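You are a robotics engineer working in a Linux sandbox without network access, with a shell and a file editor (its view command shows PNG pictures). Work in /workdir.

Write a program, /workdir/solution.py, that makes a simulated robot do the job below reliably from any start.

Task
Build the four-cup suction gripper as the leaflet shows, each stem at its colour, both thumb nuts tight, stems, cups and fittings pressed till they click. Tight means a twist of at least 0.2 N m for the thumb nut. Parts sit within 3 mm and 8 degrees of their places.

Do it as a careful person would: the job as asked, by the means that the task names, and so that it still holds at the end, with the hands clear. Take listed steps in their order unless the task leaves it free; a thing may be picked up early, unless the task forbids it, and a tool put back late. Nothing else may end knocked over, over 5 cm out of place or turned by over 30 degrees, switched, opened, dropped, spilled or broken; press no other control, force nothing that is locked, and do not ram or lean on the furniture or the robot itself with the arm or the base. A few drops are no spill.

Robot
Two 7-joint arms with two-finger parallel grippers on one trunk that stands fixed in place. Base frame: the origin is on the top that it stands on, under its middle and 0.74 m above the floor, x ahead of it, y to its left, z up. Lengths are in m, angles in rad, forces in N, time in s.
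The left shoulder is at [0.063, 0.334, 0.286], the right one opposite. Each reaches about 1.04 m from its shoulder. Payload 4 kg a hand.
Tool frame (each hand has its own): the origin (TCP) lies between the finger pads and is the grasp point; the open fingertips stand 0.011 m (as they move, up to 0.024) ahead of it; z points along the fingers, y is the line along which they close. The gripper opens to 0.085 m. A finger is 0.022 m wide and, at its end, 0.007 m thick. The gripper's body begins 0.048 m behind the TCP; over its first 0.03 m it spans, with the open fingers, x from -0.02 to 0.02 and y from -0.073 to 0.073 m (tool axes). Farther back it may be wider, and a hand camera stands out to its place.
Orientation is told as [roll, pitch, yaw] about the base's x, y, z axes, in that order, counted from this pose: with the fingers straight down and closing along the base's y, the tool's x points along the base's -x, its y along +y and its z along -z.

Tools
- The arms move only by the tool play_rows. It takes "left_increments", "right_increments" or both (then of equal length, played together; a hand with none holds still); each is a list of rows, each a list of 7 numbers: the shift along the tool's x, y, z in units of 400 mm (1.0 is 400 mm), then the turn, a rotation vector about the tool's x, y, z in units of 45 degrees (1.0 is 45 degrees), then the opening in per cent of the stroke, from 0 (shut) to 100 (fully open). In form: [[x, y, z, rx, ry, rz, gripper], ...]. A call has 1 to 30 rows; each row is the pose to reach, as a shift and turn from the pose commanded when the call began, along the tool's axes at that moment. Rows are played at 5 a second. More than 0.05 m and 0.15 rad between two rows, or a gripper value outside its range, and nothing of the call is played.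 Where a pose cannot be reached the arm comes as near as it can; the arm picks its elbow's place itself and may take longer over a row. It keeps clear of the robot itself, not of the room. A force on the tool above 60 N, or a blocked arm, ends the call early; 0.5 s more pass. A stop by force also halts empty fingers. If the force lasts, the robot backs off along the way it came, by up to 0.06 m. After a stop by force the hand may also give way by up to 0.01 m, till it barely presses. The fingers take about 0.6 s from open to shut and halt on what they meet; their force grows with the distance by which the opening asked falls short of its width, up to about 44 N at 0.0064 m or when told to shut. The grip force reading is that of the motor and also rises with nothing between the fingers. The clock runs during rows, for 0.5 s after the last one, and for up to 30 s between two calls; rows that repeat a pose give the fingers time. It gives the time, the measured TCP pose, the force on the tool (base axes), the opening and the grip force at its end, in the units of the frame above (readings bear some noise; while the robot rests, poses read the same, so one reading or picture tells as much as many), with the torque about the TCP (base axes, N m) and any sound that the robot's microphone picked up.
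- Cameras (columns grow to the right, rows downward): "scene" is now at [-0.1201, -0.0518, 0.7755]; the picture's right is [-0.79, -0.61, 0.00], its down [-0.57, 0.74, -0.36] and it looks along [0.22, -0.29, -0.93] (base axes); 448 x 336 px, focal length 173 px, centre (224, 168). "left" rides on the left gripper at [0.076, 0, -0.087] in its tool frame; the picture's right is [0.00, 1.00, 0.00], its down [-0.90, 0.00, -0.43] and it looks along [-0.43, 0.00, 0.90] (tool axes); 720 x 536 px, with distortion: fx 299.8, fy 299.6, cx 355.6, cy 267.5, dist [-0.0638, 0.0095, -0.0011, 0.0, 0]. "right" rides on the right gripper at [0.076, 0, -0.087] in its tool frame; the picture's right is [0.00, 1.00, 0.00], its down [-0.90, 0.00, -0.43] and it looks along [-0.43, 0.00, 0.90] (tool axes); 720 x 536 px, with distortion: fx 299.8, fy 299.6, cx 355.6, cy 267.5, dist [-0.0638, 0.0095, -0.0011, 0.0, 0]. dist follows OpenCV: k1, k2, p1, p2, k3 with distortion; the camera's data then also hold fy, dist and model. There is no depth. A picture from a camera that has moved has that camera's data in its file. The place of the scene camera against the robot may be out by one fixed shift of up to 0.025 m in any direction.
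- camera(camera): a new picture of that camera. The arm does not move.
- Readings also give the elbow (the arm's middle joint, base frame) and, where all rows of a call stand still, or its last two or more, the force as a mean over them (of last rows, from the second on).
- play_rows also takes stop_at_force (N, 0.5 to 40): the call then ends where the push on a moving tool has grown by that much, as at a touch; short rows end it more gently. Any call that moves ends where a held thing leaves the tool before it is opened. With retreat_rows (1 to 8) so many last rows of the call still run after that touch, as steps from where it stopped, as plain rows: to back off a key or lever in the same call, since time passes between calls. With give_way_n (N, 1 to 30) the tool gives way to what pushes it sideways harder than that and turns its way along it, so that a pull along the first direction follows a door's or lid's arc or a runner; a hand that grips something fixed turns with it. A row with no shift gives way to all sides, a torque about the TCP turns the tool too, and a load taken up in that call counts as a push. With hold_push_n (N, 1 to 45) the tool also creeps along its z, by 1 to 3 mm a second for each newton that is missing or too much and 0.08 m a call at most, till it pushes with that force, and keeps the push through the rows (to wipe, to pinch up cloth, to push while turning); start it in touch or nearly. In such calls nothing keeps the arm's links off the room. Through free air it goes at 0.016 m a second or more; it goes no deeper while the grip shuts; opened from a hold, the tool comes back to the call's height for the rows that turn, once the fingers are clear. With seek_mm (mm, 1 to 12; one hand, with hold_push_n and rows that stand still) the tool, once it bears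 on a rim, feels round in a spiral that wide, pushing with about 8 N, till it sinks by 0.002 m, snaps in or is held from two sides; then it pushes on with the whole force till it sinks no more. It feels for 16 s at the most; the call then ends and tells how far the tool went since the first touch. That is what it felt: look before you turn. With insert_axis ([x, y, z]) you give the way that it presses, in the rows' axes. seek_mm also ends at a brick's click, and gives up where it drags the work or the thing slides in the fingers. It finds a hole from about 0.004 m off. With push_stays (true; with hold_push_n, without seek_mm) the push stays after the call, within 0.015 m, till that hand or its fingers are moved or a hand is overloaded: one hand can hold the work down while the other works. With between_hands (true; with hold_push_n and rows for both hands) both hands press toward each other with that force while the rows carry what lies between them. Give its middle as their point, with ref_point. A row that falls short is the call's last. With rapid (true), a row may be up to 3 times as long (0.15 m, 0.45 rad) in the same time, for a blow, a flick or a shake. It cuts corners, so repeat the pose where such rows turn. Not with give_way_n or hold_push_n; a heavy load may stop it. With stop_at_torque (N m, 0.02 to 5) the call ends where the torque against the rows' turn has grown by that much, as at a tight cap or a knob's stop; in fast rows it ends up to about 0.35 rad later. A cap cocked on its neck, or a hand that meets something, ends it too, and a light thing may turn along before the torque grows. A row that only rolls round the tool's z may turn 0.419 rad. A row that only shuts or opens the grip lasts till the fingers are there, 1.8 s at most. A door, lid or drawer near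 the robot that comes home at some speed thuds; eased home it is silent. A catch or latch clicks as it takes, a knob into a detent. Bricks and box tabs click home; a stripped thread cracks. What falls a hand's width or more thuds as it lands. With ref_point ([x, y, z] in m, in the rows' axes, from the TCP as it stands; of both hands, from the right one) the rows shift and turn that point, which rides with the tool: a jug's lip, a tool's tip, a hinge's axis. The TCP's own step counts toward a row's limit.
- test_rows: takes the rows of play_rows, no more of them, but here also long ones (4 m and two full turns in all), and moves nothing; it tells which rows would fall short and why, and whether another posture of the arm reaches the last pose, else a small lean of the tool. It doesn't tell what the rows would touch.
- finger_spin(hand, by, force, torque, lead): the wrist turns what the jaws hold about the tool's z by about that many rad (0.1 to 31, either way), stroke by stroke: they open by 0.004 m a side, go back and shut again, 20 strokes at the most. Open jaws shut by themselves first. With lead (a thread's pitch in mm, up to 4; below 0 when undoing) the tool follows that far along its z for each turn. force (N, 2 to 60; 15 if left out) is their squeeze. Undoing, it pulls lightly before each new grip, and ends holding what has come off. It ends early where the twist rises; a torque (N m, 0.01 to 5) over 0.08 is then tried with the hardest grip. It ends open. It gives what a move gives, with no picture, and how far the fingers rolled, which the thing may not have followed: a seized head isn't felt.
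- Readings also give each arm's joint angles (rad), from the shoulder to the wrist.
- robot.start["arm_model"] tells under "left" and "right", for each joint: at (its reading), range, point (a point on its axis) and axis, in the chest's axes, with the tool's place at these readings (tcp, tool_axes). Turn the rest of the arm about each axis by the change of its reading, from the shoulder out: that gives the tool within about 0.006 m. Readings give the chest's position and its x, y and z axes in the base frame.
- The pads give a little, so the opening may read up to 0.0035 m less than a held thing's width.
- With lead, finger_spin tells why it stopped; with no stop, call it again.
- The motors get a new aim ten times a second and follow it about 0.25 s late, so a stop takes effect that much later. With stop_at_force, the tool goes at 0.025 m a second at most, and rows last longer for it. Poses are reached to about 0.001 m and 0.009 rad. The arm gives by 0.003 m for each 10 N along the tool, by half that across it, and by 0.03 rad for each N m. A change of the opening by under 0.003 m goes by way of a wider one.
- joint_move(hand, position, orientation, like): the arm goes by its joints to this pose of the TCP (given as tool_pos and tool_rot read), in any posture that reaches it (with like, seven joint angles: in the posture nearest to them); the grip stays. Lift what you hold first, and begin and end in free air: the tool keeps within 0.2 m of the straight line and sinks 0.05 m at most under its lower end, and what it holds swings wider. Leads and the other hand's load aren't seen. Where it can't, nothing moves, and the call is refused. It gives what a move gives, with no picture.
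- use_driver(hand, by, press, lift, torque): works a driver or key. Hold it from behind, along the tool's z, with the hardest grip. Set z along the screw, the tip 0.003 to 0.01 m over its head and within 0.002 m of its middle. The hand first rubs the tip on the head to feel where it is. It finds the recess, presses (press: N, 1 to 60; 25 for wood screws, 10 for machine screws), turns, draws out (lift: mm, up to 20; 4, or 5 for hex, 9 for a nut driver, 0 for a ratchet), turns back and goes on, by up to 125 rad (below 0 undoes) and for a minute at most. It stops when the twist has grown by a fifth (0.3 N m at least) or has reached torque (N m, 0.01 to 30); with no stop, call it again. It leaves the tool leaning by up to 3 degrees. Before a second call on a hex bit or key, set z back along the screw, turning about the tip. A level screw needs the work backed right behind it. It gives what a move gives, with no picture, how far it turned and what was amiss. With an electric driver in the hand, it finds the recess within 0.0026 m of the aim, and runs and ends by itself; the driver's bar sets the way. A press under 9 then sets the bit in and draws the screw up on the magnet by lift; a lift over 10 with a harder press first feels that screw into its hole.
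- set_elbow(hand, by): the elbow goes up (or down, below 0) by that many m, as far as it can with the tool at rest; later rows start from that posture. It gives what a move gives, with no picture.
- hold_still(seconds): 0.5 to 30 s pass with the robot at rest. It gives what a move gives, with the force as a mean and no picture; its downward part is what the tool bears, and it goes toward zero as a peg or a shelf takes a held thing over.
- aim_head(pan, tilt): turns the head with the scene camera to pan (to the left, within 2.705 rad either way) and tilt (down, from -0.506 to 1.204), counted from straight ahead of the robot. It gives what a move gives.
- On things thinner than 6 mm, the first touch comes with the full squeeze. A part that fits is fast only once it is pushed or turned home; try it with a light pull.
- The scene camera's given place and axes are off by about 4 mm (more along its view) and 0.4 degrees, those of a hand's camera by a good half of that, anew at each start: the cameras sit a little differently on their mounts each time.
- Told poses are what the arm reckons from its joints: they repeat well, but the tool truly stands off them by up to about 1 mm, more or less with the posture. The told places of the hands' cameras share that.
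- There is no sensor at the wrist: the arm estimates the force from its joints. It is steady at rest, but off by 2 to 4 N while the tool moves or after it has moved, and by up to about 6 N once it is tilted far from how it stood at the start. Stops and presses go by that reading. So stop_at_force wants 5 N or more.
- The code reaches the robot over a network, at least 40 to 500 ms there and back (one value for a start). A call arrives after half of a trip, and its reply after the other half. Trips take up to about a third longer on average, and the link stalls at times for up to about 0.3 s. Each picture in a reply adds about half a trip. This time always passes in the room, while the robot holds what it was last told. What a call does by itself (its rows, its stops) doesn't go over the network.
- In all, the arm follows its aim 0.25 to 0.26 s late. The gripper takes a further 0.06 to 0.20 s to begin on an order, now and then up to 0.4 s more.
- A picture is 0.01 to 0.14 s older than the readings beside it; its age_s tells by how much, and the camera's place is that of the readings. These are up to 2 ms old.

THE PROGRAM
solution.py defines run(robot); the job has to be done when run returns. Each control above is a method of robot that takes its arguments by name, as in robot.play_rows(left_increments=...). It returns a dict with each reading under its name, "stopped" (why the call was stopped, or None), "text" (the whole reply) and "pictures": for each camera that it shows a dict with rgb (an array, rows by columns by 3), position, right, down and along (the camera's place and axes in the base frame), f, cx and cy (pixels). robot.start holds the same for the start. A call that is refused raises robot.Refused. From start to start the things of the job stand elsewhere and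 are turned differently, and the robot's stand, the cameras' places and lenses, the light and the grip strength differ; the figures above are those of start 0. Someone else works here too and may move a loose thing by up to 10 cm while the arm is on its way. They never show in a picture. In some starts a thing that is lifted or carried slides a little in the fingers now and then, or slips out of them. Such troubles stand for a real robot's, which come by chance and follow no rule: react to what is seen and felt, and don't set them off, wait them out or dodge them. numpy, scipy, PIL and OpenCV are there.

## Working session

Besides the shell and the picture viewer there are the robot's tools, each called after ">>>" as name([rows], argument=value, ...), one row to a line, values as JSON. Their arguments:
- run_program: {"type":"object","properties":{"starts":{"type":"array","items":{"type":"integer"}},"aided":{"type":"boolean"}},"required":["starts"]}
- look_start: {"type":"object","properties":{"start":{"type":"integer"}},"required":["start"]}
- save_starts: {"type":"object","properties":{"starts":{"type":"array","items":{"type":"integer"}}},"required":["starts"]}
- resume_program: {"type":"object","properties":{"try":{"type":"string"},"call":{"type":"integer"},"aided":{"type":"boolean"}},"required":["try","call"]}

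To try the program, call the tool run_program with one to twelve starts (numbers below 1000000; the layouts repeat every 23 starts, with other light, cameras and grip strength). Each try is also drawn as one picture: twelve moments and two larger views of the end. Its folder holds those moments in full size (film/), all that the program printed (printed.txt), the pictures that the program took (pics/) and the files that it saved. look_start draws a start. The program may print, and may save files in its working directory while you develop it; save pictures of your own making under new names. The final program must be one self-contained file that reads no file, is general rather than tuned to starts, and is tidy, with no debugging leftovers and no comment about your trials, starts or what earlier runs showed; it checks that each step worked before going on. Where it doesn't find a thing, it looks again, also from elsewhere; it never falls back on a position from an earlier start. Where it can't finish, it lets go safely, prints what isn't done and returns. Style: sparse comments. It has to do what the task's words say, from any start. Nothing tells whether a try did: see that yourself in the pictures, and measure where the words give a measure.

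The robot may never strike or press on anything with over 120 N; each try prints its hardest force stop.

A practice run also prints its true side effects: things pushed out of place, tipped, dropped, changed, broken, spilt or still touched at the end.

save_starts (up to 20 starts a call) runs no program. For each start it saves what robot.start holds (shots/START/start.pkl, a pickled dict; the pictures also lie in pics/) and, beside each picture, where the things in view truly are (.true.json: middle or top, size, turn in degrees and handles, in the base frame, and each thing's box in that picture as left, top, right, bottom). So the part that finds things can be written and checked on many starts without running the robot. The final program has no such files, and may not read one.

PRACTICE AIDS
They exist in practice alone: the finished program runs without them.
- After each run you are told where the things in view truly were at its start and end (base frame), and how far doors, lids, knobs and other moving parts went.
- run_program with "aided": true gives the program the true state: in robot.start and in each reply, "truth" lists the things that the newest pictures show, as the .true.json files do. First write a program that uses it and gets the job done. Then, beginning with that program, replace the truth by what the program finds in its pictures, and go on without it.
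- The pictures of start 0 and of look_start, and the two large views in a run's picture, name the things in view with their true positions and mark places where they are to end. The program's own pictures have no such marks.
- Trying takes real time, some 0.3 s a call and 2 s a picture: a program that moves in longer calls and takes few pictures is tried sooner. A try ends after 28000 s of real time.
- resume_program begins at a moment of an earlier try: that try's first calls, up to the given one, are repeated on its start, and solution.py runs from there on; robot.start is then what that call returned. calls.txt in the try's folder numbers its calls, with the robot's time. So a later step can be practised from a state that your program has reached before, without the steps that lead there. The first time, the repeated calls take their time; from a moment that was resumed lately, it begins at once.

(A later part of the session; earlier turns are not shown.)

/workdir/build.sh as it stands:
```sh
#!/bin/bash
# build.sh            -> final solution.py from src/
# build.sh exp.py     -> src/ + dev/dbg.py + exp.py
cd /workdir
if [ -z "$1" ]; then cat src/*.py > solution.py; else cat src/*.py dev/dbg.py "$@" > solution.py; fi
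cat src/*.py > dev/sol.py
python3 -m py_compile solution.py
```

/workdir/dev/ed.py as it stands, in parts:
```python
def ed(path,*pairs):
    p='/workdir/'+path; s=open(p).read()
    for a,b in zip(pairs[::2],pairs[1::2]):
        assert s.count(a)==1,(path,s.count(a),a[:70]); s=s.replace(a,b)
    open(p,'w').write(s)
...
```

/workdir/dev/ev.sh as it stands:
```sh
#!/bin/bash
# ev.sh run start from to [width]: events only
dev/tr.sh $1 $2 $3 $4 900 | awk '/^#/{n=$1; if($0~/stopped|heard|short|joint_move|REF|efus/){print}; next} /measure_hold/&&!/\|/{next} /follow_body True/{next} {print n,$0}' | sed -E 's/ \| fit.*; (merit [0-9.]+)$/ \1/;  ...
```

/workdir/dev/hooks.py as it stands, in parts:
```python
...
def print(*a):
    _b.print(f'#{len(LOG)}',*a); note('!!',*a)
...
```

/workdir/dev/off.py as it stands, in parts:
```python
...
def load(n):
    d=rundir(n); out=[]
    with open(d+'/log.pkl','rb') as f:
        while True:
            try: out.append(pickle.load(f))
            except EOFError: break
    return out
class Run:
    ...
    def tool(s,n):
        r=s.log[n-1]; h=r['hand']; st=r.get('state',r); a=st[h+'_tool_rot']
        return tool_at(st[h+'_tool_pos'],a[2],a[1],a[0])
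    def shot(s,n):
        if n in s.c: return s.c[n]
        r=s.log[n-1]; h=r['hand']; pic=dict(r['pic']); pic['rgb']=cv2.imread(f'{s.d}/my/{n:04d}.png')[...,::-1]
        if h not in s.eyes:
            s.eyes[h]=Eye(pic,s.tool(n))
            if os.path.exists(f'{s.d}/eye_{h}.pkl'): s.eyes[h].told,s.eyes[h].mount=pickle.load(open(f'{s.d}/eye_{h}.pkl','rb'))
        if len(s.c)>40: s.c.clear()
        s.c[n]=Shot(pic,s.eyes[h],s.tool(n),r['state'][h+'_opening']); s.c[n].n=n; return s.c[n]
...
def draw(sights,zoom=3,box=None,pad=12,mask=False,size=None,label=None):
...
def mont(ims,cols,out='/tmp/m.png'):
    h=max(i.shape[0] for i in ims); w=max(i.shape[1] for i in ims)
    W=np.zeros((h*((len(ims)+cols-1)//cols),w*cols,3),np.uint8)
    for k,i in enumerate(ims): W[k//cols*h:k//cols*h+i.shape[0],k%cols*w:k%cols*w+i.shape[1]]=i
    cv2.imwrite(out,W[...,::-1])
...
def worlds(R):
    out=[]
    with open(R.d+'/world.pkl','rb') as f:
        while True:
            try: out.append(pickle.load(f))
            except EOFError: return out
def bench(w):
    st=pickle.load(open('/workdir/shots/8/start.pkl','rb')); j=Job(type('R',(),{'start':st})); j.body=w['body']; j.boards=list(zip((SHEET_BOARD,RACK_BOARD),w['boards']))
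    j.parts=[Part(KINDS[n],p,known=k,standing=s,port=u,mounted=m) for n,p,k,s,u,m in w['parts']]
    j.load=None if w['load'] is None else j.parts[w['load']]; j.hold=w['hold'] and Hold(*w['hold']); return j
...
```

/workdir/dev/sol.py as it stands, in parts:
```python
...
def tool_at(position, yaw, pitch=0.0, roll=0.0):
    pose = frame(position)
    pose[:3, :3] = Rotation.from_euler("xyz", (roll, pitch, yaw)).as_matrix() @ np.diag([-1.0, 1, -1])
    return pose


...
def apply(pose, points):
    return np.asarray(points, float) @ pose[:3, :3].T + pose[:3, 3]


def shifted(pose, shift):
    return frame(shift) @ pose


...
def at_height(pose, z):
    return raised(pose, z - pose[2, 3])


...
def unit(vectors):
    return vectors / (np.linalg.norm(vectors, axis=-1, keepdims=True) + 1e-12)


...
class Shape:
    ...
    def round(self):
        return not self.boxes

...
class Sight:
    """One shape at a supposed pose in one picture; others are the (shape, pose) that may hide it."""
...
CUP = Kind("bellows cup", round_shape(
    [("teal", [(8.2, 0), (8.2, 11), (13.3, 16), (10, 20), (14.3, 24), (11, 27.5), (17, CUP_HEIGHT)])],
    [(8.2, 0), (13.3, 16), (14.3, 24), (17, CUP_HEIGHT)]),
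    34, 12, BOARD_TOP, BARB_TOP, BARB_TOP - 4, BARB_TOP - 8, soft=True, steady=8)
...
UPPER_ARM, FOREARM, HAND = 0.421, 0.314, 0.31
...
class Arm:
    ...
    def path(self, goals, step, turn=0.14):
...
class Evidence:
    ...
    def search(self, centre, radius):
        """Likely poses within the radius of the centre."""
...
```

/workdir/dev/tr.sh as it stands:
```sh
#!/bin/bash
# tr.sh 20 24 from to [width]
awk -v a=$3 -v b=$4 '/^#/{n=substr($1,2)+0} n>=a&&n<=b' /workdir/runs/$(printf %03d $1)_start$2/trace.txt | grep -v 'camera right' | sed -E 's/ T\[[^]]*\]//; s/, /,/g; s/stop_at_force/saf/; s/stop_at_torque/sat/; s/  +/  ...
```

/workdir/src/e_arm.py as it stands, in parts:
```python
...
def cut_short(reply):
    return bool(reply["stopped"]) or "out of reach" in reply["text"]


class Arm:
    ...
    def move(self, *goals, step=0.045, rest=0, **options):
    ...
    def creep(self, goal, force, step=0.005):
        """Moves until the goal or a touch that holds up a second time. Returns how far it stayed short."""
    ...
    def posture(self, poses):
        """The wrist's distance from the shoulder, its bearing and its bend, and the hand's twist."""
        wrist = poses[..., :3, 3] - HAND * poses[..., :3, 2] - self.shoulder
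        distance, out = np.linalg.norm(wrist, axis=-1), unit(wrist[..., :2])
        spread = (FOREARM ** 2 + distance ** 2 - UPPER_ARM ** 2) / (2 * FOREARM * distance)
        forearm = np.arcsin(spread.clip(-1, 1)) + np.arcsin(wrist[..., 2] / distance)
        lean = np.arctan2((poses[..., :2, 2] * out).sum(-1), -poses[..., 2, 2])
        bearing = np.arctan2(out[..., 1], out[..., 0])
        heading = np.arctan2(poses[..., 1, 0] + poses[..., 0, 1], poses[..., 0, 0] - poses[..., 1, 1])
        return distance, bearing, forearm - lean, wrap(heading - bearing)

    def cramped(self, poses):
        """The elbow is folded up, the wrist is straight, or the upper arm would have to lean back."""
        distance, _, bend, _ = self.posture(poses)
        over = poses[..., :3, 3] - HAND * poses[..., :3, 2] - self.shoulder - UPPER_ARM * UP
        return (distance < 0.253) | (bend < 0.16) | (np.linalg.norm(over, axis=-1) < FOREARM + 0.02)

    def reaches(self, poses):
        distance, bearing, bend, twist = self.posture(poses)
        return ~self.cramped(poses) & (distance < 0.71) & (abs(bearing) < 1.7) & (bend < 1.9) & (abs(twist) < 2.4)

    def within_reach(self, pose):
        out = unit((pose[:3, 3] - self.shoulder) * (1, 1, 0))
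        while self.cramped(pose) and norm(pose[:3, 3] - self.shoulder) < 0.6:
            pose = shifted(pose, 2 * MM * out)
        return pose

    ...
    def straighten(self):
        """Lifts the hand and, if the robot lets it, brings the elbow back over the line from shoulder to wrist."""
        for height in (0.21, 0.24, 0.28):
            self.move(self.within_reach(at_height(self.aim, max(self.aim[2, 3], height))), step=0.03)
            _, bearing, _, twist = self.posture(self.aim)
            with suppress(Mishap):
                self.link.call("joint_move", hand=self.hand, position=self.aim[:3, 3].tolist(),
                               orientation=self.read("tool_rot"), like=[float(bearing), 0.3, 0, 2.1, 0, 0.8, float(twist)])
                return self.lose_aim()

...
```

```bash
cd /workdir; dev/tr.sh 26 56 205 216 400; echo;  dev/tr.sh 26 65 240 250 400
```

```text
#205 828.3 r p[259.7,143.9,162.2] r[0.07,-0.608,-1.054] F[-0.2,-2.1,-1.0] o0.0164 g44.1 {right hand out of reach,approached as far as the arm can: row 1 (row 1: the arm would meet the other arm; short by 0.029 m and 0.0 rad)}
#206 829.5 r p[259.7,143.9,162.2] r[0.07,-0.608,-1.054] F[-0.3,-2.1,-1.1] o0.0164 g43.7 {right hand out of reach,approached as far as the arm can: row 2 (row 2: the arm would meet the other arm; short by 0.011 m and 0.105 rad)}
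#207 830.3 r p[259.7,143.9,162.2] r[0.07,-0.608,-1.054] F[-0.2,-2.0,-1.2] o0.0164 g43.9 {right hand out of reach,approached as far as the arm can: row 1 (row 1: the arm would meet the other arm; short by 0.024 m and 0.0 rad)}
#208 831.3 r p[259.7,143.9,162.2] r[0.07,-0.608,-1.054] F[-0.5,-1.9,-1.2] o0.0164 g43.9 {right hand out of reach,approached as far as the arm can: row 1 (row 1: the arm would meet the other arm; short by 0.026 m and 0.0 rad)}
#209 832.3 r p[259.7,143.9,162.2] r[0.07,-0.608,-1.054] F[-0.4,-1.6,-1.0] o0.0164 g43.7 {right hand out of reach,approached as far as the arm can: row 1 (row 1: the arm would meet the other arm; short by 0.029 m and 0.0 rad)}
#210 833.5 r p[259.7,143.9,162.2] r[0.07,-0.608,-1.054] F[-0.4,-1.6,-0.9] o0.0164 g44.0 {right hand out of reach,approached as far as the arm can: row 2 (row 2: the arm would meet the other arm; short by 0.011 m and 0.105 rad)}
#211 834.3 r p[259.7,143.9,162.2] r[0.07,-0.608,-1.054] F[-0.2,-1.8,-0.9] o0.0164 g44.0 {right hand out of reach,approached as far as the arm can: row 1 (row 1: the arm would meet the other arm; short by 0.024 m and 0.0 rad)}
#212 835.3 r p[259.7,143.9,162.2] r[0.07,-0.608,-1.054] F[-0.3,-1.6,-0.7] o0.0164 g43.8 {right hand out of reach,approached as far as the arm can: row 1 (row 1: the arm would meet the other arm; short by 0.026 m and 0.0 rad)}
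#213 836.3 r p[259.7,143.9,162.2] r[0.07,-0.608,-1.054] F[-0.5,-1.9,-0.4] o0.0164 g43.3 {right hand out of reach,approached as far as the arm can: row 1 (row 1: the arm would meet the other arm; short by 0.029 m and 0.0 rad)}
 !! hose coupler: the hand did not get there; trying again
#214 837.3 r {saf: 12} p[259.7,143.9,162.2] r[0.07,-0.608,-1.054] F[-0.2,-2.1,-0.2] o0.0164 g43.6 {right hand out of reach,approached as far as the arm can: row 1 (row 1: the arm would meet the other arm; short by 0.005 m and 0.0 rad)}
#215 838.1 r {saf: 12} p[259.7,143.9,162.2] r[0.07,-0.608,-1.054] F[-0.5,-2.1,-0.3] o0.0164 g44.3 {right hand out of reach,approached as far as the arm can: row 1 (row 1: the arm would meet the other arm; short by 0.005 m and 0.0 rad)}
#216 844.1 r p[320.4,-437.0,105.0] r[0.002,-0.003,-1.84] F[0.0,-0.7,0.2] o0.0164 g44.1 

#240 961.3 r p[269.7,174.5,165.0] r[0.108,-0.531,-0.967] F[0.6,-0.9,-1.6] o0.0207 g26.7 {right hand out of reach,approached as far as the arm can: row 1 (row 1: the arm would meet the other arm; short by 0.029 m and 0.0 rad)}
#241 962.7 r p[269.7,174.5,165.0] r[0.108,-0.531,-0.967] F[0.8,-1.1,-1.5] o0.0207 g27.4 {right hand out of reach,approached as far as the arm can: row 2 (row 2: the arm would meet the other arm; short by 0.008 m and 0.105 rad)}
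#242 963.6 r p[269.7,174.5,165.0] r[0.109,-0.532,-0.967] F[0.7,-0.9,-1.7] o0.0207 g26.9 {right hand out of reach,approached as far as the arm can: row 1 (row 1: the arm would meet the other arm; short by 0.023 m and 0.0 rad)}
#243 964.7 r p[269.7,174.5,165.0] r[0.108,-0.53,-0.967] F[0.6,-1.1,-1.6] o0.0207 g26.7 {right hand out of reach,approached as far as the arm can: row 1 (row 1: the arm would meet the other arm; short by 0.025 m and 0.0 rad)}
#244 965.8 r p[269.7,174.5,165.0] r[0.108,-0.53,-0.967] F[0.6,-0.6,-1.6] o0.0207 g27.1 {right hand out of reach,approached as far as the arm can: row 1 (row 1: the arm would meet the other arm; short by 0.029 m and 0.0 rad)}
#245 967.1 r p[269.7,174.5,165.0] r[0.108,-0.53,-0.967] F[0.6,-0.2,-1.8] o0.0207 g26.9 {right hand out of reach,approached as far as the arm can: row 2 (row 2: the arm would meet the other arm; short by 0.008 m and 0.105 rad)}
#246 968.0 r p[269.7,174.5,165.0] r[0.108,-0.532,-0.967] F[0.5,-0.2,-1.9] o0.0207 g26.3 {right hand out of reach,approached as far as the arm can: row 1 (row 1: the arm would meet the other arm; short by 0.023 m and 0.0 rad)}
#247 969.2 r p[269.7,174.5,165.0] r[0.108,-0.532,-0.967] F[0.6,-0.3,-2.0] o0.0207 g26.9 {right hand out of reach,approached as far as the arm can: row 1 (row 1: the arm would meet the other arm; short by 0.025 m and 0.0 rad)}
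#248 970.3 r p[269.7,174.5,165.0] r[0.108,-0.531,-0.967] F[0.9,-0.4,-2.1] o0.0207 g26.7 {right hand out of reach,approached as far as the arm can: row 1 (row 1: the arm would meet the other arm; short by 0.029 m and 0.0 rad)}
 !! vacuum sensor: the hand did not get there; trying again
#249 971.5 r {saf: 12} p[269.8,174.5,165.0] r[0.108,-0.531,-0.967] F[0.9,0.1,-2.1] o0.0207 g26.9 {right hand out of reach,approached as far as the arm can: row 1 (row 1: the arm would meet the other arm; short by 0.005 m and 0.0 rad)}
#250 974.9 r {saf: 12} p[269.7,174.3,173.6] r[0.108,-0.532,-0.967] F[2.1,-0.4,-1.1] o0.0207 g26.3 {right hand out of reach,approached as far as the arm can: row 3 (row 3: the arm would meet the other arm; short by 0.004 m and 0.0 rad)}
```

```bash
cd /workdir; cat > /tmp/r1.py <<'E'
import sys; sys.path.insert(0,'/workdir/dev')
from off import *
ok=[];bad={}
for d in sorted(glob.glob('/workdir/runs/02[2-9]_*')):
    for r in load((int(d.split('/')[-1][:3]),int(d.split('start')[1]))):
        if 'clock' not in r or r['hand']!='right': continue
        a=r['right_tool_rot']; P=tool_at(r['right_tool_pos'],a[2],a[1],a[0]); w=P[:3,3]-HAND*P[:3,2]
        m=re.search(r"would meet ([^;]*);",r['text'])
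        if m: bad[(m[1],*w.round(2))]=(d[-11:],r['n'],P[:3,3].round(2),np.round(r['right_elbow'],2),np.round(r['left_elbow'],2))
        else: ok.append(w)
for k,v in bad.items(): print(k[0],np.array(k[1:]),*v)
ok=np.array(ok); print(np.unique(ok[(ok[:,1]>.15)|(np.hypot(ok[:,0],ok[:,1])<.12)].round(2),axis=0).tolist())
E
python3 /tmp/r1.py; ls runs/026_start67/film | head -20
```

```text
the other arm [0.15 0.29 0.34] 026_start56 202 [0.26 0.14 0.08] [0.22 0.01 0.47] [0.16 0.33 0.69]
the other arm [0.15 0.29 0.42] 026_start56 215 [0.26 0.14 0.16] [ 0.21 -0.01  0.51] [0.16 0.33 0.69]
the other arm [0.04 0.21 0.37] 026_start58 289 [0.19 0.2  0.1 ] [ 0.1  -0.02  0.57] [0.16 0.33 0.69]
the other arm [0.04 0.22 0.37] 026_start58 456 [0.19 0.2  0.1 ] [ 0.1  -0.02  0.57] [0.16 0.33 0.69]
the robot's body [0.04 0.22 0.37] 026_start58 458 [0.19 0.2  0.1 ] [ 0.1  -0.02  0.57] [0.16 0.33 0.69]
the other arm [0.15 0.28 0.34] 026_start65 237 [0.27 0.17 0.07] [0.17 0.02 0.5 ] [0.16 0.34 0.7 ]
the other arm [0.15 0.28 0.43] 026_start65 249 [0.27 0.17 0.16] [ 0.16 -0.01  0.54] [0.16 0.34 0.7 ]
the other arm [0.15 0.28 0.44] 026_start65 251 [0.27 0.17 0.17] [ 0.28 -0.    0.44] [0.16 0.34 0.7 ]
the other arm [0.02 0.21 0.37] 026_start67 248 [0.18 0.2  0.11] [ 0.13 -0.02  0.56] [0.16 0.34 0.69]
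the other arm [0.02 0.21 0.38] 026_start67 416 [0.18 0.2  0.12] [-0.01 -0.03  0.58] [0.16 0.34 0.69]
[[-0.04, 0.21, 0.32], [-0.03, 0.21, 0.31], [-0.02, 0.21, 0.29], [-0.01, 0.21, 0.27], [-0.01, 0.21, 0.29], [-0.01, 0.21, 0.3], [0.01, 0.21, 0.27], [0.01, 0.21, 0.29], [0.02, 0.09, 0.3], [0.02, 0.21, 0.38], [0.04, 0.1, 0.27], [0.04, 0.1, 0.3], [0.04, 0.21, 0.37], [0.11, -0.03, 0.35], [0.11, -0.02, 0.42], [0.11, -0.01, 0.38], [0.11, -0.01, 0.4], [0.11, -0.01, 0.41], [0.13, 0.16, 0.33], [0.13, 0.16, 0.36], [0.17, 0.17, 0.47], [0.17, 0.18, 0.33], [0.17, 0.18, 0.34], [0.17, 0.18, 0.36], [0.17, 0.18, 0.47], [0.17, 0.19, 0.34], [0.17, 0.19, 0.37], [0.17, 0.19, 0.38], [0.17, 0.2, 0.47], [0.18, 0.21, 0.47], [0.2, 0.23, 0.47], [0.21, 0.2, 0.33], [0.21, 0.2, 0.35], [0.21, 0.2, 0.36], [0.21, 0.21, 0.47], [0.22, 0.18, 0.47], [0.22, 0.19, 0.38], [0.22, 0.19, 0.47], [0.23, 0.17, 0.47], [0.24, 0.17, 0.47], [0.24, 0.19, 0.47], [0.24, 0.2, 0.47], [0.24, 0.21, 0.47], [0.24, 0.22, 0.47], [0.25, 0.17, 0.36], [0.25, 0.17, 0.37], [0.25, 0.17, 0.38], [0.25, 0.17, 0.4], [0.25, 0.17, 0.41], [0.25, 0.17, 0.47], [0.25, 0.18, 0.47], [0.25, 0.2, 0.47], [0.25, 0.21, 0.47], [0.27, 0.16, 0.33], [0.27, 0.16, 0.36], [0.27, 0.2, 0.47], [0.27, 0.23, 0.47], [0.28, 0.18, 0.47], [0.28, 0.19, 0.47], [0.29, 0.18, 0.47], [0.3, 0.15, 0.35], [0.33, 0.26, 0.3], [0.33, 0.26, 0.32], [0.35, 0.27, 0.34], [0.35, 0.27, 0.35], [0.35, 0.31, 0.27], [0.35, 0.31, 0.29], [0.37, 0.32, 0.29], [0.38, 0.18, 0.3], [0.38, 0.18, 0.32], [0.38, 0.33, 0.31], [0.4, 0.17, 0.34], [0.41, 0.17, 0.35], [0.42, 0.22, 0.24], [0.42, 0.22, 0.26], [0.43, 0.17, 0.3], [0.43, 0.17, 0.32], [0.43, 0.19, 0.27], [0.43, 0.19, 0.29], [0.44, 0.16, 0.29], [0.44, 0.17, 0.3], [0.44, 0.17, 0.32], [0.44, 0.19, 0.27], [0.44, 0.19, 0.29], [0.44, 0.19, 0.32], [0.44, 0.22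, 0.26], [0.45, 0.16, 0.32], [0.45, 0.17, 0.34], [0.45, 0.18, 0.29], [0.45, 0.19, 0.27], [0.45, 0.22, 0.27], [0.46, 0.17, 0.35], [0.46, 0.18, 0.29], [0.46, 0.18, 0.31], [0.46, 0.19, 0.31], [0.46, 0.2, 0.28], [0.46, 0.2, 0.3], [0.47, 0.18, 0.29], [0.47, 0.18, 0.31], [0.47, 0.19, 0.25], [0.47, 0.19, 0.27], [0.48, 0.18, 0.26], [0.48, 0.18, 0.27], [0.48, 0.18, 0.29], [0.48, 0.18, 0.3], [0.48, 0.18, 0.32], [0.48, 0.2, 0.3], [0.48, 0.24, 0.28], [0.48, 0.24, 0.3], [0.49, 0.19, 0.28], [0.49, 0.2, 0.28], [0.49, 0.2, 0.29], [0.49, 0.2, 0.31], [0.49, 0.24, 0.29], [0.5, 0.17, 0.29], [0.5, 0.18, 0.25], [0.5, 0.18, 0.27], [0.5, 0.18, 0.34], [0.5, 0.18, 0.35], [0.5, 0.2, 0.33], [0.51, 0.19, 0.24], [0.51, 0.19, 0.26], [0.51, 0.19, 0.28], [0.51, 0.2, 0.24], [0.51, 0.2, 0.26], [0.51, 0.2, 0.31], [0.51, 0.24, 0.32], [0.52, 0.15, 0.27], [0.52, 0.15, 0.29], [0.52, 0.17, 0.31], [0.53, 0.18, 0.27], [0.53, 0.19, 0.26], [0.54, 0.17, 0.25], [0.54, 0.17, 0.27], [0.54, 0.18, 0.27], [0.54, 0.19, 0.27], [0.54, 0.2, 0.27], [0.54, 0.2, 0.28], [0.55, 0.17, 0.24], [0.55, 0.17, 0.26], [0.56, 0.17, 0.27], [0.57, 0.17, 0.26], [0.57, 0.17, 0.27]]
00_0s.png
01_28s.png
02_85s.png
03_136s.png
04_182s.png
05_229s.png
06_287s.png
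07_363s.png
08_508s.png
09_702s.png
10_910s.png
11_1072s.png
```

View /workdir/runs/026_start67/film.png

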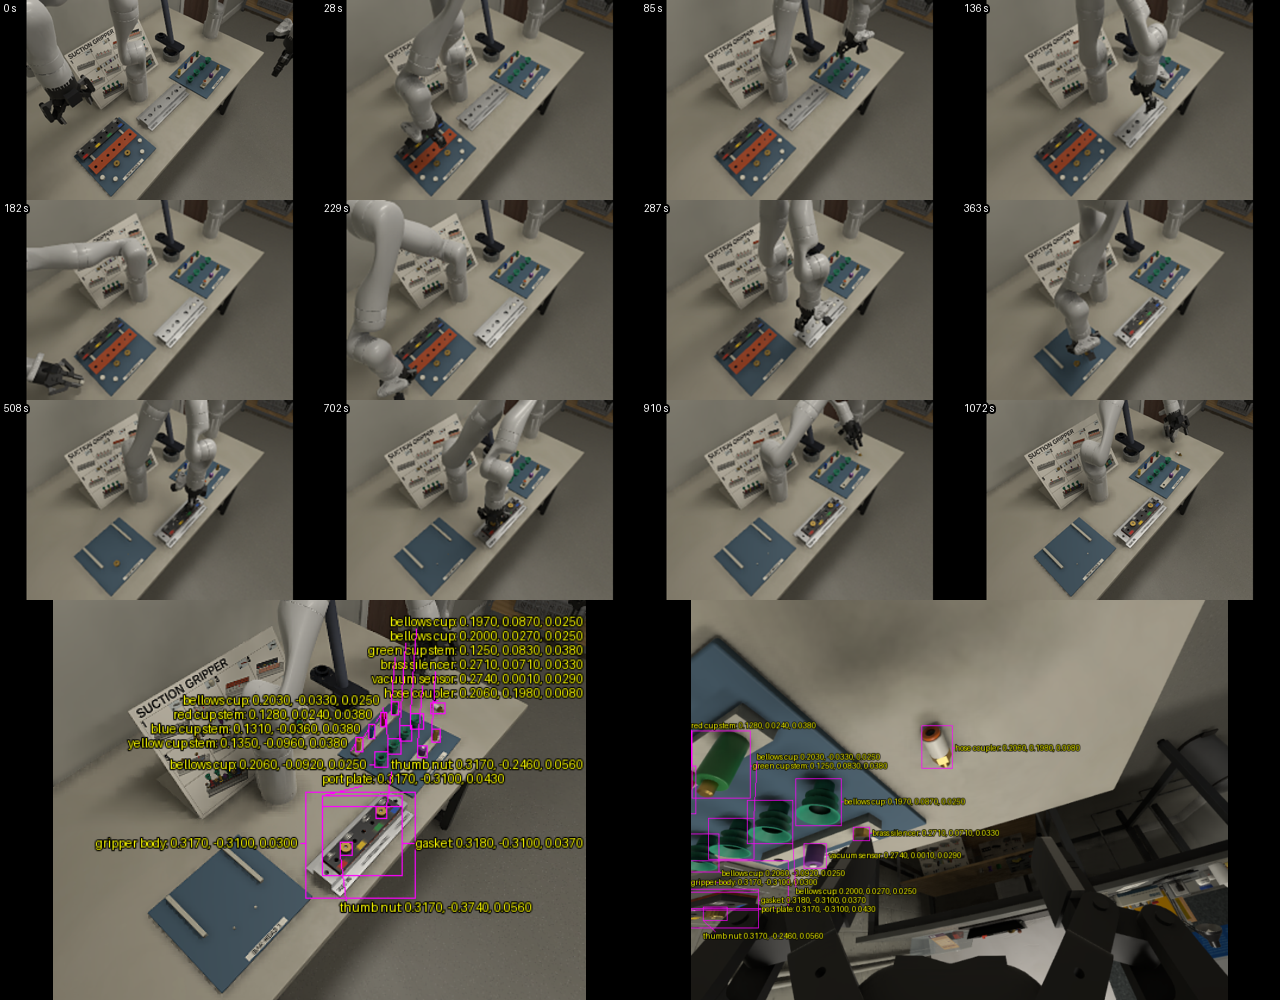

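```bash
cd /workdir; python3 - <<'E'
import glob,json,collections
m=collections.defaultdict(list)
for f in glob.glob('shots/*/pics/*.true.json'):
    J=json.load(open(f)); J=J if isinstance(J,list) else J.get('things',J)
    for t in J: m[t['name']].append(t['centre'][:2])
import numpy as np
for k,v in m.items(): print(k,len(v),np.min(v,0).round(3),np.max(v,0).round(3))
E
dev/ev.sh 26 65 589 700 210; dev/ev.sh 26 67 63 95 210
```

```text
gripper body 69 [ 0.183 -0.324] [ 0.22  -0.291]
filter plug 276 [ 0.208 -0.727] [ 0.292 -0.51 ]
gasket 69 [ 0.169 -0.62 ] [ 0.196 -0.612]
port plate 69 [ 0.087 -0.62 ] [ 0.114 -0.603]
thumb nut 138 [ 0.217 -0.652] [ 0.248 -0.585]
hose coupler 66 [ 0.255 -0.085] [ 0.278 -0.055]
vacuum sensor 66 [ 0.262 -0.015] [0.276 0.015]
brass silencer 63 [0.262 0.055] [0.282 0.084]
red cup stem 54 [0.121 0.018] [0.134 0.044]
yellow cup stem 48 [ 0.109 -0.102] [ 0.135 -0.075]
green cup stem 60 [0.116 0.078] [0.139 0.104]
blue cup stem 48 [ 0.115 -0.042] [ 0.131 -0.016]
bellows cup 66 [ 0.19  -0.093] [0.202 0.091]
parts board 6 [ 0.202 -0.62 ] [ 0.202 -0.62 ]
#589  !! bellows cup: PRACTICE laid down; trying again
#595  spot 
#595  find bellows cup 3s [(0.62,[294,182,8],77),(0.24,[320,193,-11],14)]
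#595  settle [294.4,181.9,8.4] tilt 77 ax [0.98,-0.01,0.22] yaw -1.3 standing False | 
#595  grasp [336.7,181.6,27.1] tilt 153 ax [-0.46,0.0,-0.89] yaw 179.7 34.0
#597  confirm [294.5,181.9,8.7] tilt 77 ax [0.98,-0.0,0.22] yaw -1.2 merit 0.61
#603  measure_hold [-29.3,-0.1,36.2] tilt 130 ax [0.77,0.0,-0.64] yaw -177.2
#606 1674.7 r {saf: 6} p[312.0,-200.7,138.3] r[0.0,0.871,2.433] F[4.4,-1.5,-1.1] o0.0337 g7.4 {stopped: row 5: force}
#607 1676.0 r {saf: 6} p[311.8,-201.1,138.0] r[0.0,0.869,2.424] F[3.9,-1.8,-1.3] o0.0333 g7.8 {stopped: row 3: force}
#609  measure_hold [-29.3,-0.2,36.2] tilt 130 ax [0.77,0.0,-0.64] yaw -177.1
#612 1682.6 r {saf: 6} p[312.0,-201.3,137.9] r[0.002,0.871,2.428] F[3.0,-0.4,0.3] o0.0333 g7.6 {stopped: row 5: force}
#613 1684.0 r {saf: 6} p[312.0,-201.4,137.8] r[0.002,0.871,2.428] F[3.2,-0.5,0.5] o0.0333 g8.1 {stopped: row 3: force}
#615  measure_hold [-29.3,-0.1,36.2] tilt 130 ax [0.77,0.0,-0.64] yaw -177.1
#618 1690.9 r {saf: 6} p[313.0,-201.5,137.4] r[0.002,0.878,2.431] F[1.8,-0.8,-1.2] o0.0333 g7.9 {stopped: row 5: force}
#619 1692.4 r {saf: 6} p[313.1,-201.7,137.3] r[0.005,0.871,2.433] F[2.3,-0.4,-0.4] o0.0333 g7.4 {stopped: row 3: force}
#621  measure_hold [-29.1,-0.3,36.2] tilt 130 ax [0.77,0.0,-0.64] yaw -177.0
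#624 1699.3 r {saf: 6} p[311.0,-201.5,137.0] r[0.002,0.88,2.431] F[2.7,-1.0,-1.0] o0.0333 g7.2 {stopped: row 5: force}
#625 1700.7 r {saf: 6} p[310.9,-201.9,136.8] r[0.003,0.871,2.433] F[3.1,-1.5,-0.8] o0.0333 g7.7 {stopped: row 2: force}
#627  measure_hold [-29.0,-0.3,36.3] tilt 130 ax [0.77,0.0,-0.64] yaw -177.0
#630 1707.8 r {saf: 6} p[312.2,-200.7,136.8] r[0.005,0.874,2.433] F[3.1,-1.7,0.9] o0.0333 g6.8 {stopped: row 5: force}
#631 1709.3 r {saf: 6} p[311.8,-200.6,136.5] r[0.005,0.874,2.433] F[3.2,-1.0,0.7] o0.0333 g7.5 {stopped: row 2: force}
#633  measure_hold [-29.0,-0.2,36.3] tilt 130 ax [0.77,0.0,-0.64] yaw -177.0
#636 1716.2 r {saf: 6} p[312.0,-202.5,136.3] r[0.005,0.874,2.433] F[2.1,-1.3,0.3] o0.0333 g7.6 {stopped: row 5: force}
#637 1717.6 r {saf: 6} p[311.3,-202.3,136.2] r[0.005,0.874,2.433] F[3.0,-1.4,0.6] o0.0333 g7.8 {stopped: row 2: force}
#638  !! bellows cup: it does not go in; trying again
#640  measure_hold [-29.0,-0.1,36.3] tilt 130 ax [0.77,0.0,-0.64] yaw -177.1
#643 1726.4 r {saf: 6} p[312.2,-201.7,136.3] r[0.002,0.873,2.431] F[2.7,-0.9,0.9] o0.0333 g7.6 {stopped: row 5: force}
#660  !! bellows cup: it does not click; trying again
#665  spot 
#665  find bellows cup 3s [(0.59,[173,-45,17],78)]
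#671  spot 
#671  find bellows cup 3s [(0.58,[172,-45,17],77)]
#671  settle [172.4,-44.6,17.0] tilt 77 ax [0.63,-0.74,0.22] yaw -52.8 standing False | 
#671  grasp [199.8,-76.9,35.1] tilt 143 ax [-0.39,0.46,-0.8] yaw 130.3 34.0
#673  confirm [172.4,-44.5,17.0] tilt 77 ax [0.63,-0.75,0.22] yaw -52.9 merit 0.63
#679  measure_hold [-23.7,-0.2,38.8] tilt 140 ax [0.64,0.0,-0.77] yaw -169.8
#692 1809.8 r p[319.3,-207.8,142.7] r[-0.002,0.0,-3.138] F[0.1,-0.6,-1.2] o0.0215 g0.1 {heard: snap}
#697 1822.8 r p[267.2,-300.3,38.1] r[0.0,-0.6,-3.06] F[-1.1,-2.5,-2.4] o0.0847 g0.0 {stopped: row 3: the held thing left the tool}
#698  !! The gripper is built.
#63  !! filter plug: PRACTICE laid down; trying again
#69  spot 
#69  find filter plug 3s [(0.54,[222,-783,13],163)]
#69  settle [221.7,-783.1,0.0] tilt 0 ax [0.0,0.0,1.0] yaw 52.1 standing True merit 0.56
#69  grasp [221.7,-783.1,30.6] tilt 180 ax [0.0,-0.0,-1.0] yaw 157.1 18
#71  confirm [221.7,-783.1,0.0] tilt 0 ax [0.0,0.0,1.0] yaw 52.1 merit 0.22
#71  !! filter plug: it is not where it was; trying again
#78  spot 
#78  find filter plug 3s [(0.55,[222,-783,14],163)]
#78  settle [222.1,-783.2,0.0] tilt 0 ax [0.0,0.0,1.0] yaw 92.9 standing True merit 0.53
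#78  grasp [222.1,-783.2,30.6] tilt 180 ax [0.0,-0.0,-1.0] yaw 152.9 18
#80  confirm [222.0,-783.3,0.0] tilt 0 ax [0.0,0.0,1.0] yaw 92.9 merit 0.31
#86  measure_hold [-0.3,-0.3,30.6] tilt 180 ax [0.0,0.0,-1.0] yaw 60.0
#92  pocket_filled 32 True | 
#92  install ======== filter plug -32 rss 335 cpu 81
#92  grasp [290.0,-695.4,38.6] tilt 180 ax [0.0,-0.0,-1.0] yaw 167.2 18
#94  confirm [290.4,-695.2,8.0] tilt 0 ax [0.0,0.0,1.0] yaw 122.2 merit 0.72
```

```bash
cd /workdir; PYTHONPATH=dev python3 - <<'E'
from ed import *
ed('src/e_arm.py','''        return ~self.cramped(poses) & (distance < 0.71) & (abs(bearing) < 1.7) & (bend < 1.9) & (abs(twist) < 2.4)
''','''        wrist = poses[..., :3, 3] - HAND * poses[..., :3, 2]
        clear = wrist[..., 0] > 0.055 + (wrist[..., 1] + self.shoulder[1] + 0.22).clip(0)
        return clear & ~self.cramped(poses) & (distance < 0.71) & (bend < 1.9) & (abs(twist) < 2.4)
''','''    def reaches(self, poses):
        distance, bearing, bend, twist''','''    def reaches(self, poses):
        """Within the joints' ranges, with the wrist in front of the trunk and of the other arm."""
        distance, _, bend, twist''',
'''            self.move(self.within_reach(at_height(self.aim, max(self.aim[2, 3], height))), step=0.03)
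''','''            if cut_short(self.move(self.within_reach(at_height(self.aim, max(self.aim[2, 3], height))), step=0.03)):
                self.creep(shifted(self.aim, 0.06 * unit(self.shoulder + (0.4, 0, 0) - self.aim[:3, 3])), 8)
''')
E
cat /tmp/k.py /tmp/v.py; python3 /tmp/k.py 26 65 "bellows cup" 603 605 606 607 609 612 643 644 645 646 ; python3 /tmp/k.py 26 65 "blue cup stem" 603; dev/tr.sh 26 65 600 608 300;  dev/tr.sh 26 65 641 648 200
```

```text
import sys; sys.path.insert(0,'/workdir/dev')
from off import *
np.set_printoptions(precision=1,linewidth=200)
run,s=map(int,sys.argv[1:3]); name=sys.argv[3]; L=load((run,s))
for n in [k for a in sys.argv[4:] for k in (range(int(a.split('-')[0]),int(a.split('-')[-1])+1))]:
    r=L[n-1]
    if 'right_tool_pos' not in r: continue
    a=r['right_tool_rot']; T=tool_at(r['right_tool_pos'],a[2],a[1],a[0]); c=[t for t in r.get('truth',[]) if name in t['name']]
    line=f"#{n} tcp{T[:3,3]*1000} lean {180-tilt_of(T)/DEG:.0f} F{r['right_ft_force']} o{r['right_opening']*1000:.1f} {r.get('heard') or ''} {r['stopped'] or ''}"
    if c:
        t=min(c,key=lambda t:norm(t['centre']-T[:3,3])); line+=f" | c{np.array(t['centre'])*1000} tilt {t.get('tilt',0)} z{[round(z*1000) for z in t['foot_top_z']]} inhand{apply(inverse(T),t['centre'])*1000}"
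    print(line)
import sys; sys.path.insert(0,'/workdir/dev')
from off import *
R=Run((int(sys.argv[1]),int(sys.argv[2])))
ims=[draw(R.shot(int(k)),zoom=0.75,mask=False) for k in sys.argv[3:]]
mont(ims,3 if len(ims)!=4 else 2)
#603 tcp[ 311.7 -201.3  157.8] lean 50 F[0.8, -1.9, -1.6] o33.7  
#605 tcp[ 311.7 -201.4  141.2] lean 50 F[2.1, -2.7, -2.1] o33.7  
#606 tcp[ 312.  -200.7  138.3] lean 50 F[4.4, -1.5, -1.1] o33.7  stopped in row 5 (right hand): the force on the tool changed by as much as was asked; the commanded pose now lies on the row's line, as far along as the tool got
#607 tcp[ 311.8 -201.1  138. ] lean 50 F[3.9, -1.8, -1.3] o33.3  stopped in row 3 (right hand): the force on the tool changed by as much as was asked; the commanded pose now lies on the row's line, as far along as the tool got
#609 tcp[ 311.5 -200.7  158. ] lean 50 F[2.3, -2.4, -2.4] o33.3  
#612 tcp[ 312.  -201.3  137.9] lean 50 F[3.0, -0.4, 0.3] o33.3  stopped in row 5 (right hand): the force on the tool changed by as much as was asked; the commanded pose now lies on the row's line, as far along as the tool got
#643 tcp[ 312.2 -201.7  136.3] lean 50 F[2.7, -0.9, 0.9] o33.3  stopped in row 5 (right hand): the force on the tool changed by as much as was asked; the commanded pose now lies on the row's line, as far along as the tool got
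#644 tcp[ 312.2 -201.8  136.1] lean 50 F[2.8, -1.2, 5.3] o33.3  
#645 tcp[ 312.1 -201.7  136.2] lean 50 F[2.4, -0.4, -0.3] o41.1  
#646 tcp[ 292.3 -184.5  155.4] lean 50 F[0.9, 0.0, -2.8] o41.1  
#603 tcp[ 311.7 -201.3  157.8] lean 50 F[0.8, -1.9, -1.6] o33.7   | c[ 318. -207.   66.] tilt 0 z[40, 93] inhand[-64.8   0.2  65.6]
#600 1663.7 r {saf: 7} p[336.0,181.9,27.6] r[0.002,-0.477,3.138] F[-1.3,-1.2,-1.1] o0.0485 g0.1 
#601 1664.8 r p[336.1,182.0,27.6] r[0.002,-0.477,3.138] F[-1.2,-1.0,-1.1] o0.0337 g7.5 
#602 1666.5 r {saf: 11} p[336.5,181.9,47.6] r[0.002,-0.477,3.138] F[-1.2,-0.5,-2.9] o0.0337 g8.6 
#603 1671.0 r p[311.7,-201.3,157.8] r[0.0,0.871,2.433] F[0.8,-1.9,-1.6] o0.0337 g7.7 
 measure_hold [-29.0,-0.0,35.9] tilt 130 ax [0.77,0.0,-0.64] yaw -177.2
 measure_hold [-29.3,-0.1,36.2] tilt 130 ax [0.77,0.0,-0.64] yaw -177.2 | fit 0.88 [-0.3,-0.1,0.3,0.0,-0.0,0.4]
 follow_body True [318.5,-302.8,0.0] tilt 0 ax [0.0,0.0,1.0] yaw 89.8 | fit 0.81 [0.9,0.1,0.0,-5.1]
#605 1673.0 r p[311.7,-201.4,141.2] r[0.002,0.871,2.435] F[2.1,-2.7,-2.1] o0.0337 g7.6 
#606 1674.7 r {saf: 6} p[312.0,-200.7,138.3] r[0.0,0.871,2.433] F[4.4,-1.5,-1.1] o0.0337 g7.4 {stopped: row 5: force}
#607 1676.0 r {saf: 6} p[311.8,-201.1,138.0] r[0.0,0.869,2.424] F[3.9,-1.8,-1.3] o0.0333 g7.8 {stopped: row 3: force}
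#608 1677.2 r p[312.5,-201.9,148.7] r[-0.002,0.88,2.424] F[4.4,-1.1,-2.8] o0.0333 g8.1 
 measure_hold [-29.0,-0.2,36.3] tilt 130 ax [0.77,0.0,-0.64] yaw -177.0
 measure_hold [-29.0,-0.1,36.3] tilt 130 ax [0.77,0.0,-0.64] yaw -177.1 | fit 0.83 [0.0,-0.0,0.4,0.0,-0.0,2.4]
 follow_body True [318.3,-303.6,0.0] tilt 0 ax [0.0,0.0,1.0] yaw 89.8 | fit 0.79 [-0.3,0.1,0.0,-1.0]
#642 1724.4 r p[312.7,-202.0,141.0] r[0.005,0.875,2.433] F[3.2,-1.0,-1.2] o0.0333 g7.7 
#643 1726.4 r {saf: 6} p[312.2,-201.7,136.3] r[0.002,0.873,2.431] F[2.7,-0.9,0.9] o0.0333 g7.6 {stopped: row 5: force}
#644 1727.5 r {saf: 6} p[312.2,-201.8,136.1] r[0.0,0.874,2.43] F[2.8,-1.2,5.3] o0.0333 g7.6 
#645 1729.1 r p[312.1,-201.7,136.2] r[0.002,0.873,2.431] F[2.4,-0.4,-0.3] o0.0411 g0.0 
#646 1730.4 r p[292.3,-184.5,155.4] r[0.0,0.873,2.431] F[0.9,0.0,-2.8] o0.0411 g0.0 
#647 1734.1 r p[319.0,-208.1,164.2] r[-0.002,-0.002,-3.138] F[0.9,0.5,-1.8] o0.0211 g0.1 
#648 1735.8 r {saf: 6} p[318.6,-207.5,147.7] r[-0.002,-0.002,-3.138] F[0.9,0.0,-2.1] o0.0211 g0.0 
```

```bash
cd /workdir; ./build.sh dev/hooks.py; dev/ev.sh 26 56 344 470 170 | grep -v "spot\|find\|confirm"; dev/ev.sh 26 65 503 589 170| grep -v "spot\|find\|confirm"; cat > /tmp/c1.py <<'E'
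import sys; sys.path.insert(0,'/workdir/dev')
from off import *
R=Run((26,65)); W=worlds(R); ims=[]
for n in (604,641):
    w=[w for w in W if w['n']<=n][-1]; j=bench(w); q=R.shot(n)
    S=[Sight(q,CUP.shape,q.tool@j.hold.pose)]+[Sight(q,*p.thing) for p in j.parts if p.mounted and p.kind.name in('blue stem','brass silencer')]
    ims+=[draw(S,box=(220,180,500,480),zoom=2.2)]
    print([(t['name'],t['centre'],t.get('tilt')) for t in R.log[n-1]['truth'] if 'cup' in t['name']], apply(q.tool@j.hold.pose,CUP.shape.middle))
mont(ims,2)
E
python3 /tmp/c1.py
```

```text
#344  !! bellows cup: PRACTICE laid down; trying again
#350  settle [177.0,173.2,8.6] tilt 78 ax [0.85,-0.48,0.21] yaw -24.8 standing False | 
#350  grasp [209.4,155.0,34.2] tilt 152 ax [-0.41,0.23,-0.89] yaw 150.8 34.0
#358  measure_hold [-21.8,-0.1,39.3] tilt 130 ax [0.77,0.0,-0.64] yaw 167.1
#369 1098.7 r p[320.5,-405.2,143.2] r[0.003,0.002,3.138] F[1.3,0.9,1.9] o0.0213 g0.0 {heard: snap}
#370  install ======== bellows cup -32 rss 337 cpu 97
#370  grasp [193.9,-30.1,43.0] tilt 180 ax [0.0,0.0,-1.0] yaw -138.8 34
#380  !! bellows cup: PRACTICE laid down; trying again
#381 1118.8 r p[208.8,206.5,75.6] r[-0.005,-0.728,-2.518] F[-0.2,0.5,-0.8] o0.0541 g0.0 {right hand out of reach,approached as far as the arm can: row 3 (row 3: joint 6 a
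#386  settle [169.7,172.6,8.6] tilt 78 ax [0.85,0.48,0.21] yaw 22.3 standing False | 
#386  grasp [206.7,193.2,26.9] tilt 152 ax [-0.41,-0.23,-0.89] yaw -150.9 34.0
#395  measure_hold [-29.3,-0.7,35.3] tilt 130 ax [0.77,0.0,-0.64] yaw -159.9
#408 1168.7 r p[320.9,-341.6,142.7] r[-0.002,-0.002,-3.136] F[0.7,-1.8,2.2] o0.0208 g0.3 {heard: snap}
#409  install ======== bellows cup 32 rss 384 cpu 102
#409  grasp [193.9,29.8,43.0] tilt 180 ax [0.0,0.0,-1.0] yaw -137.1 34
#419  !! bellows cup: PRACTICE laid down; trying again
#425  settle [255.8,208.5,7.5] tilt 78 ax [0.96,-0.19,0.21] yaw -20.8 standing False | 
#425  grasp [293.8,201.0,27.7] tilt 152 ax [-0.45,0.09,-0.89] yaw 168.7 34.0
#433  measure_hold [-25.0,0.0,36.3] tilt 130 ax [0.77,-0.0,-0.64] yaw -153.2
#444 1234.4 r p[321.2,-277.8,143.1] r[0.002,0.002,3.14] F[1.3,1.0,1.9] o0.0208 g0.1 {heard: snap}
#445  install ======== bellows cup 96 rss 435 cpu 107
#445  grasp [193.8,89.7,43.0] tilt 180 ax [0.0,0.0,-1.0] yaw -166.5 34
#452  measure_hold [0.2,-0.1,35.2] tilt 180 ax [-0.0,-0.0,-1.0] yaw 30.0
#464 1263.1 r p[321.7,-213.8,143.0] r[-0.003,-0.002,3.138] F[0.7,1.0,-0.1] o0.0208 g0.0 {heard: snap}
#470  !! The gripper is built.
#503  !! bellows cup: PRACTICE laid down; trying again
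#509  settle [272.7,218.2,8.9] tilt 77 ax [0.81,-0.54,0.22] yaw -31.0 standing False | 
#509  grasp [307.9,194.9,27.5] tilt 153 ax [-0.38,0.25,-0.89] yaw 146.4 34.0
#517  measure_hold [-29.5,-0.0,35.4] tilt 130 ax [0.77,-0.0,-0.64] yaw 172.3
#528 1529.8 r p[318.5,-335.7,142.9] r[-0.002,0.002,-3.142] F[1.4,-0.2,-1.8] o0.0211 g0.1 {heard: snap}
#529  install ======== bellows cup 32 rss 485 cpu 138
#529  grasp [195.9,37.3,43.0] tilt 180 ax [0.0,0.0,-1.0] yaw -137.6 34
#539  !! bellows cup: PRACTICE laid down; trying again
#545  settle [205.2,226.7,8.5] tilt 77 ax [0.94,-0.25,0.22] yaw -12.1 standing False | 
#545  grasp [246.1,216.1,27.2] tilt 153 ax [-0.44,0.11,-0.89] yaw 165.4 34.0
#553  measure_hold [-29.3,0.0,35.9] tilt 130 ax [0.77,-0.0,-0.64] yaw 172.9
#556 1585.5 r {saf: 6} p[313.4,-264.8,138.8] r[0.004,0.871,2.169] F[1.9,-1.1,-1.5] o0.0337 g8.6 {stopped: row 5: force}
#557 1587.0 r {saf: 6} p[313.6,-264.9,134.6] r[0.0,0.874,2.164] F[2.0,-1.5,-1.7] o0.0337 g9.0 {heard: pop}
#567 1601.3 r p[318.6,-271.9,142.2] r[0.0,0.0,-3.14] F[2.0,-0.4,-1.7] o0.0215 g0.2 {heard: snap}
#568  !! something came loose: pressing the green stem again
#572 1611.1 r p[314.4,-256.5,82.5] r[0.005,0.897,1.841] F[1.1,-0.2,-1.8] o0.0159 g27.0 {heard: snap}
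#573 1612.5 r p[314.4,-257.4,87.7] r[0.003,0.897,1.84] F[-0.6,-1.4,-2.1] o0.0159 g26.4 {heard: pop}
#577 1616.5 r p[314.5,-256.6,82.2] r[0.004,0.901,1.839] F[0.4,-1.6,2.3] o0.0159 g26.9 {heard: snap}
#579  install ======== bellows cup 96 rss 534 cpu 144
#579  grasp [190.7,96.8,43.0] tilt 180 ax [0.0,0.0,-1.0] yaw -156.7 34
#589  !! bellows cup: PRACTICE laid down; trying again
[('red cup stem', [0.318, -0.399, 0.066], 0), ('yellow cup stem', [0.318, -0.335, 0.066], 0), ('green cup stem', [0.318, -0.271, 0.066], 0), ('blue cup stem', [0.318, -0.207, 0.066], 0)] [ 0.3184 -0.207   0.1295]
[('red cup stem', [0.318, -0.399, 0.066], 0), ('yellow cup stem', [0.318, -0.335, 0.066], 0), ('green cup stem', [0.318, -0.271, 0.066], 0), ('blue cup stem', [0.318, -0.207, 0.066], 0)] [ 0.3182 -0.2081  0.1297]
```

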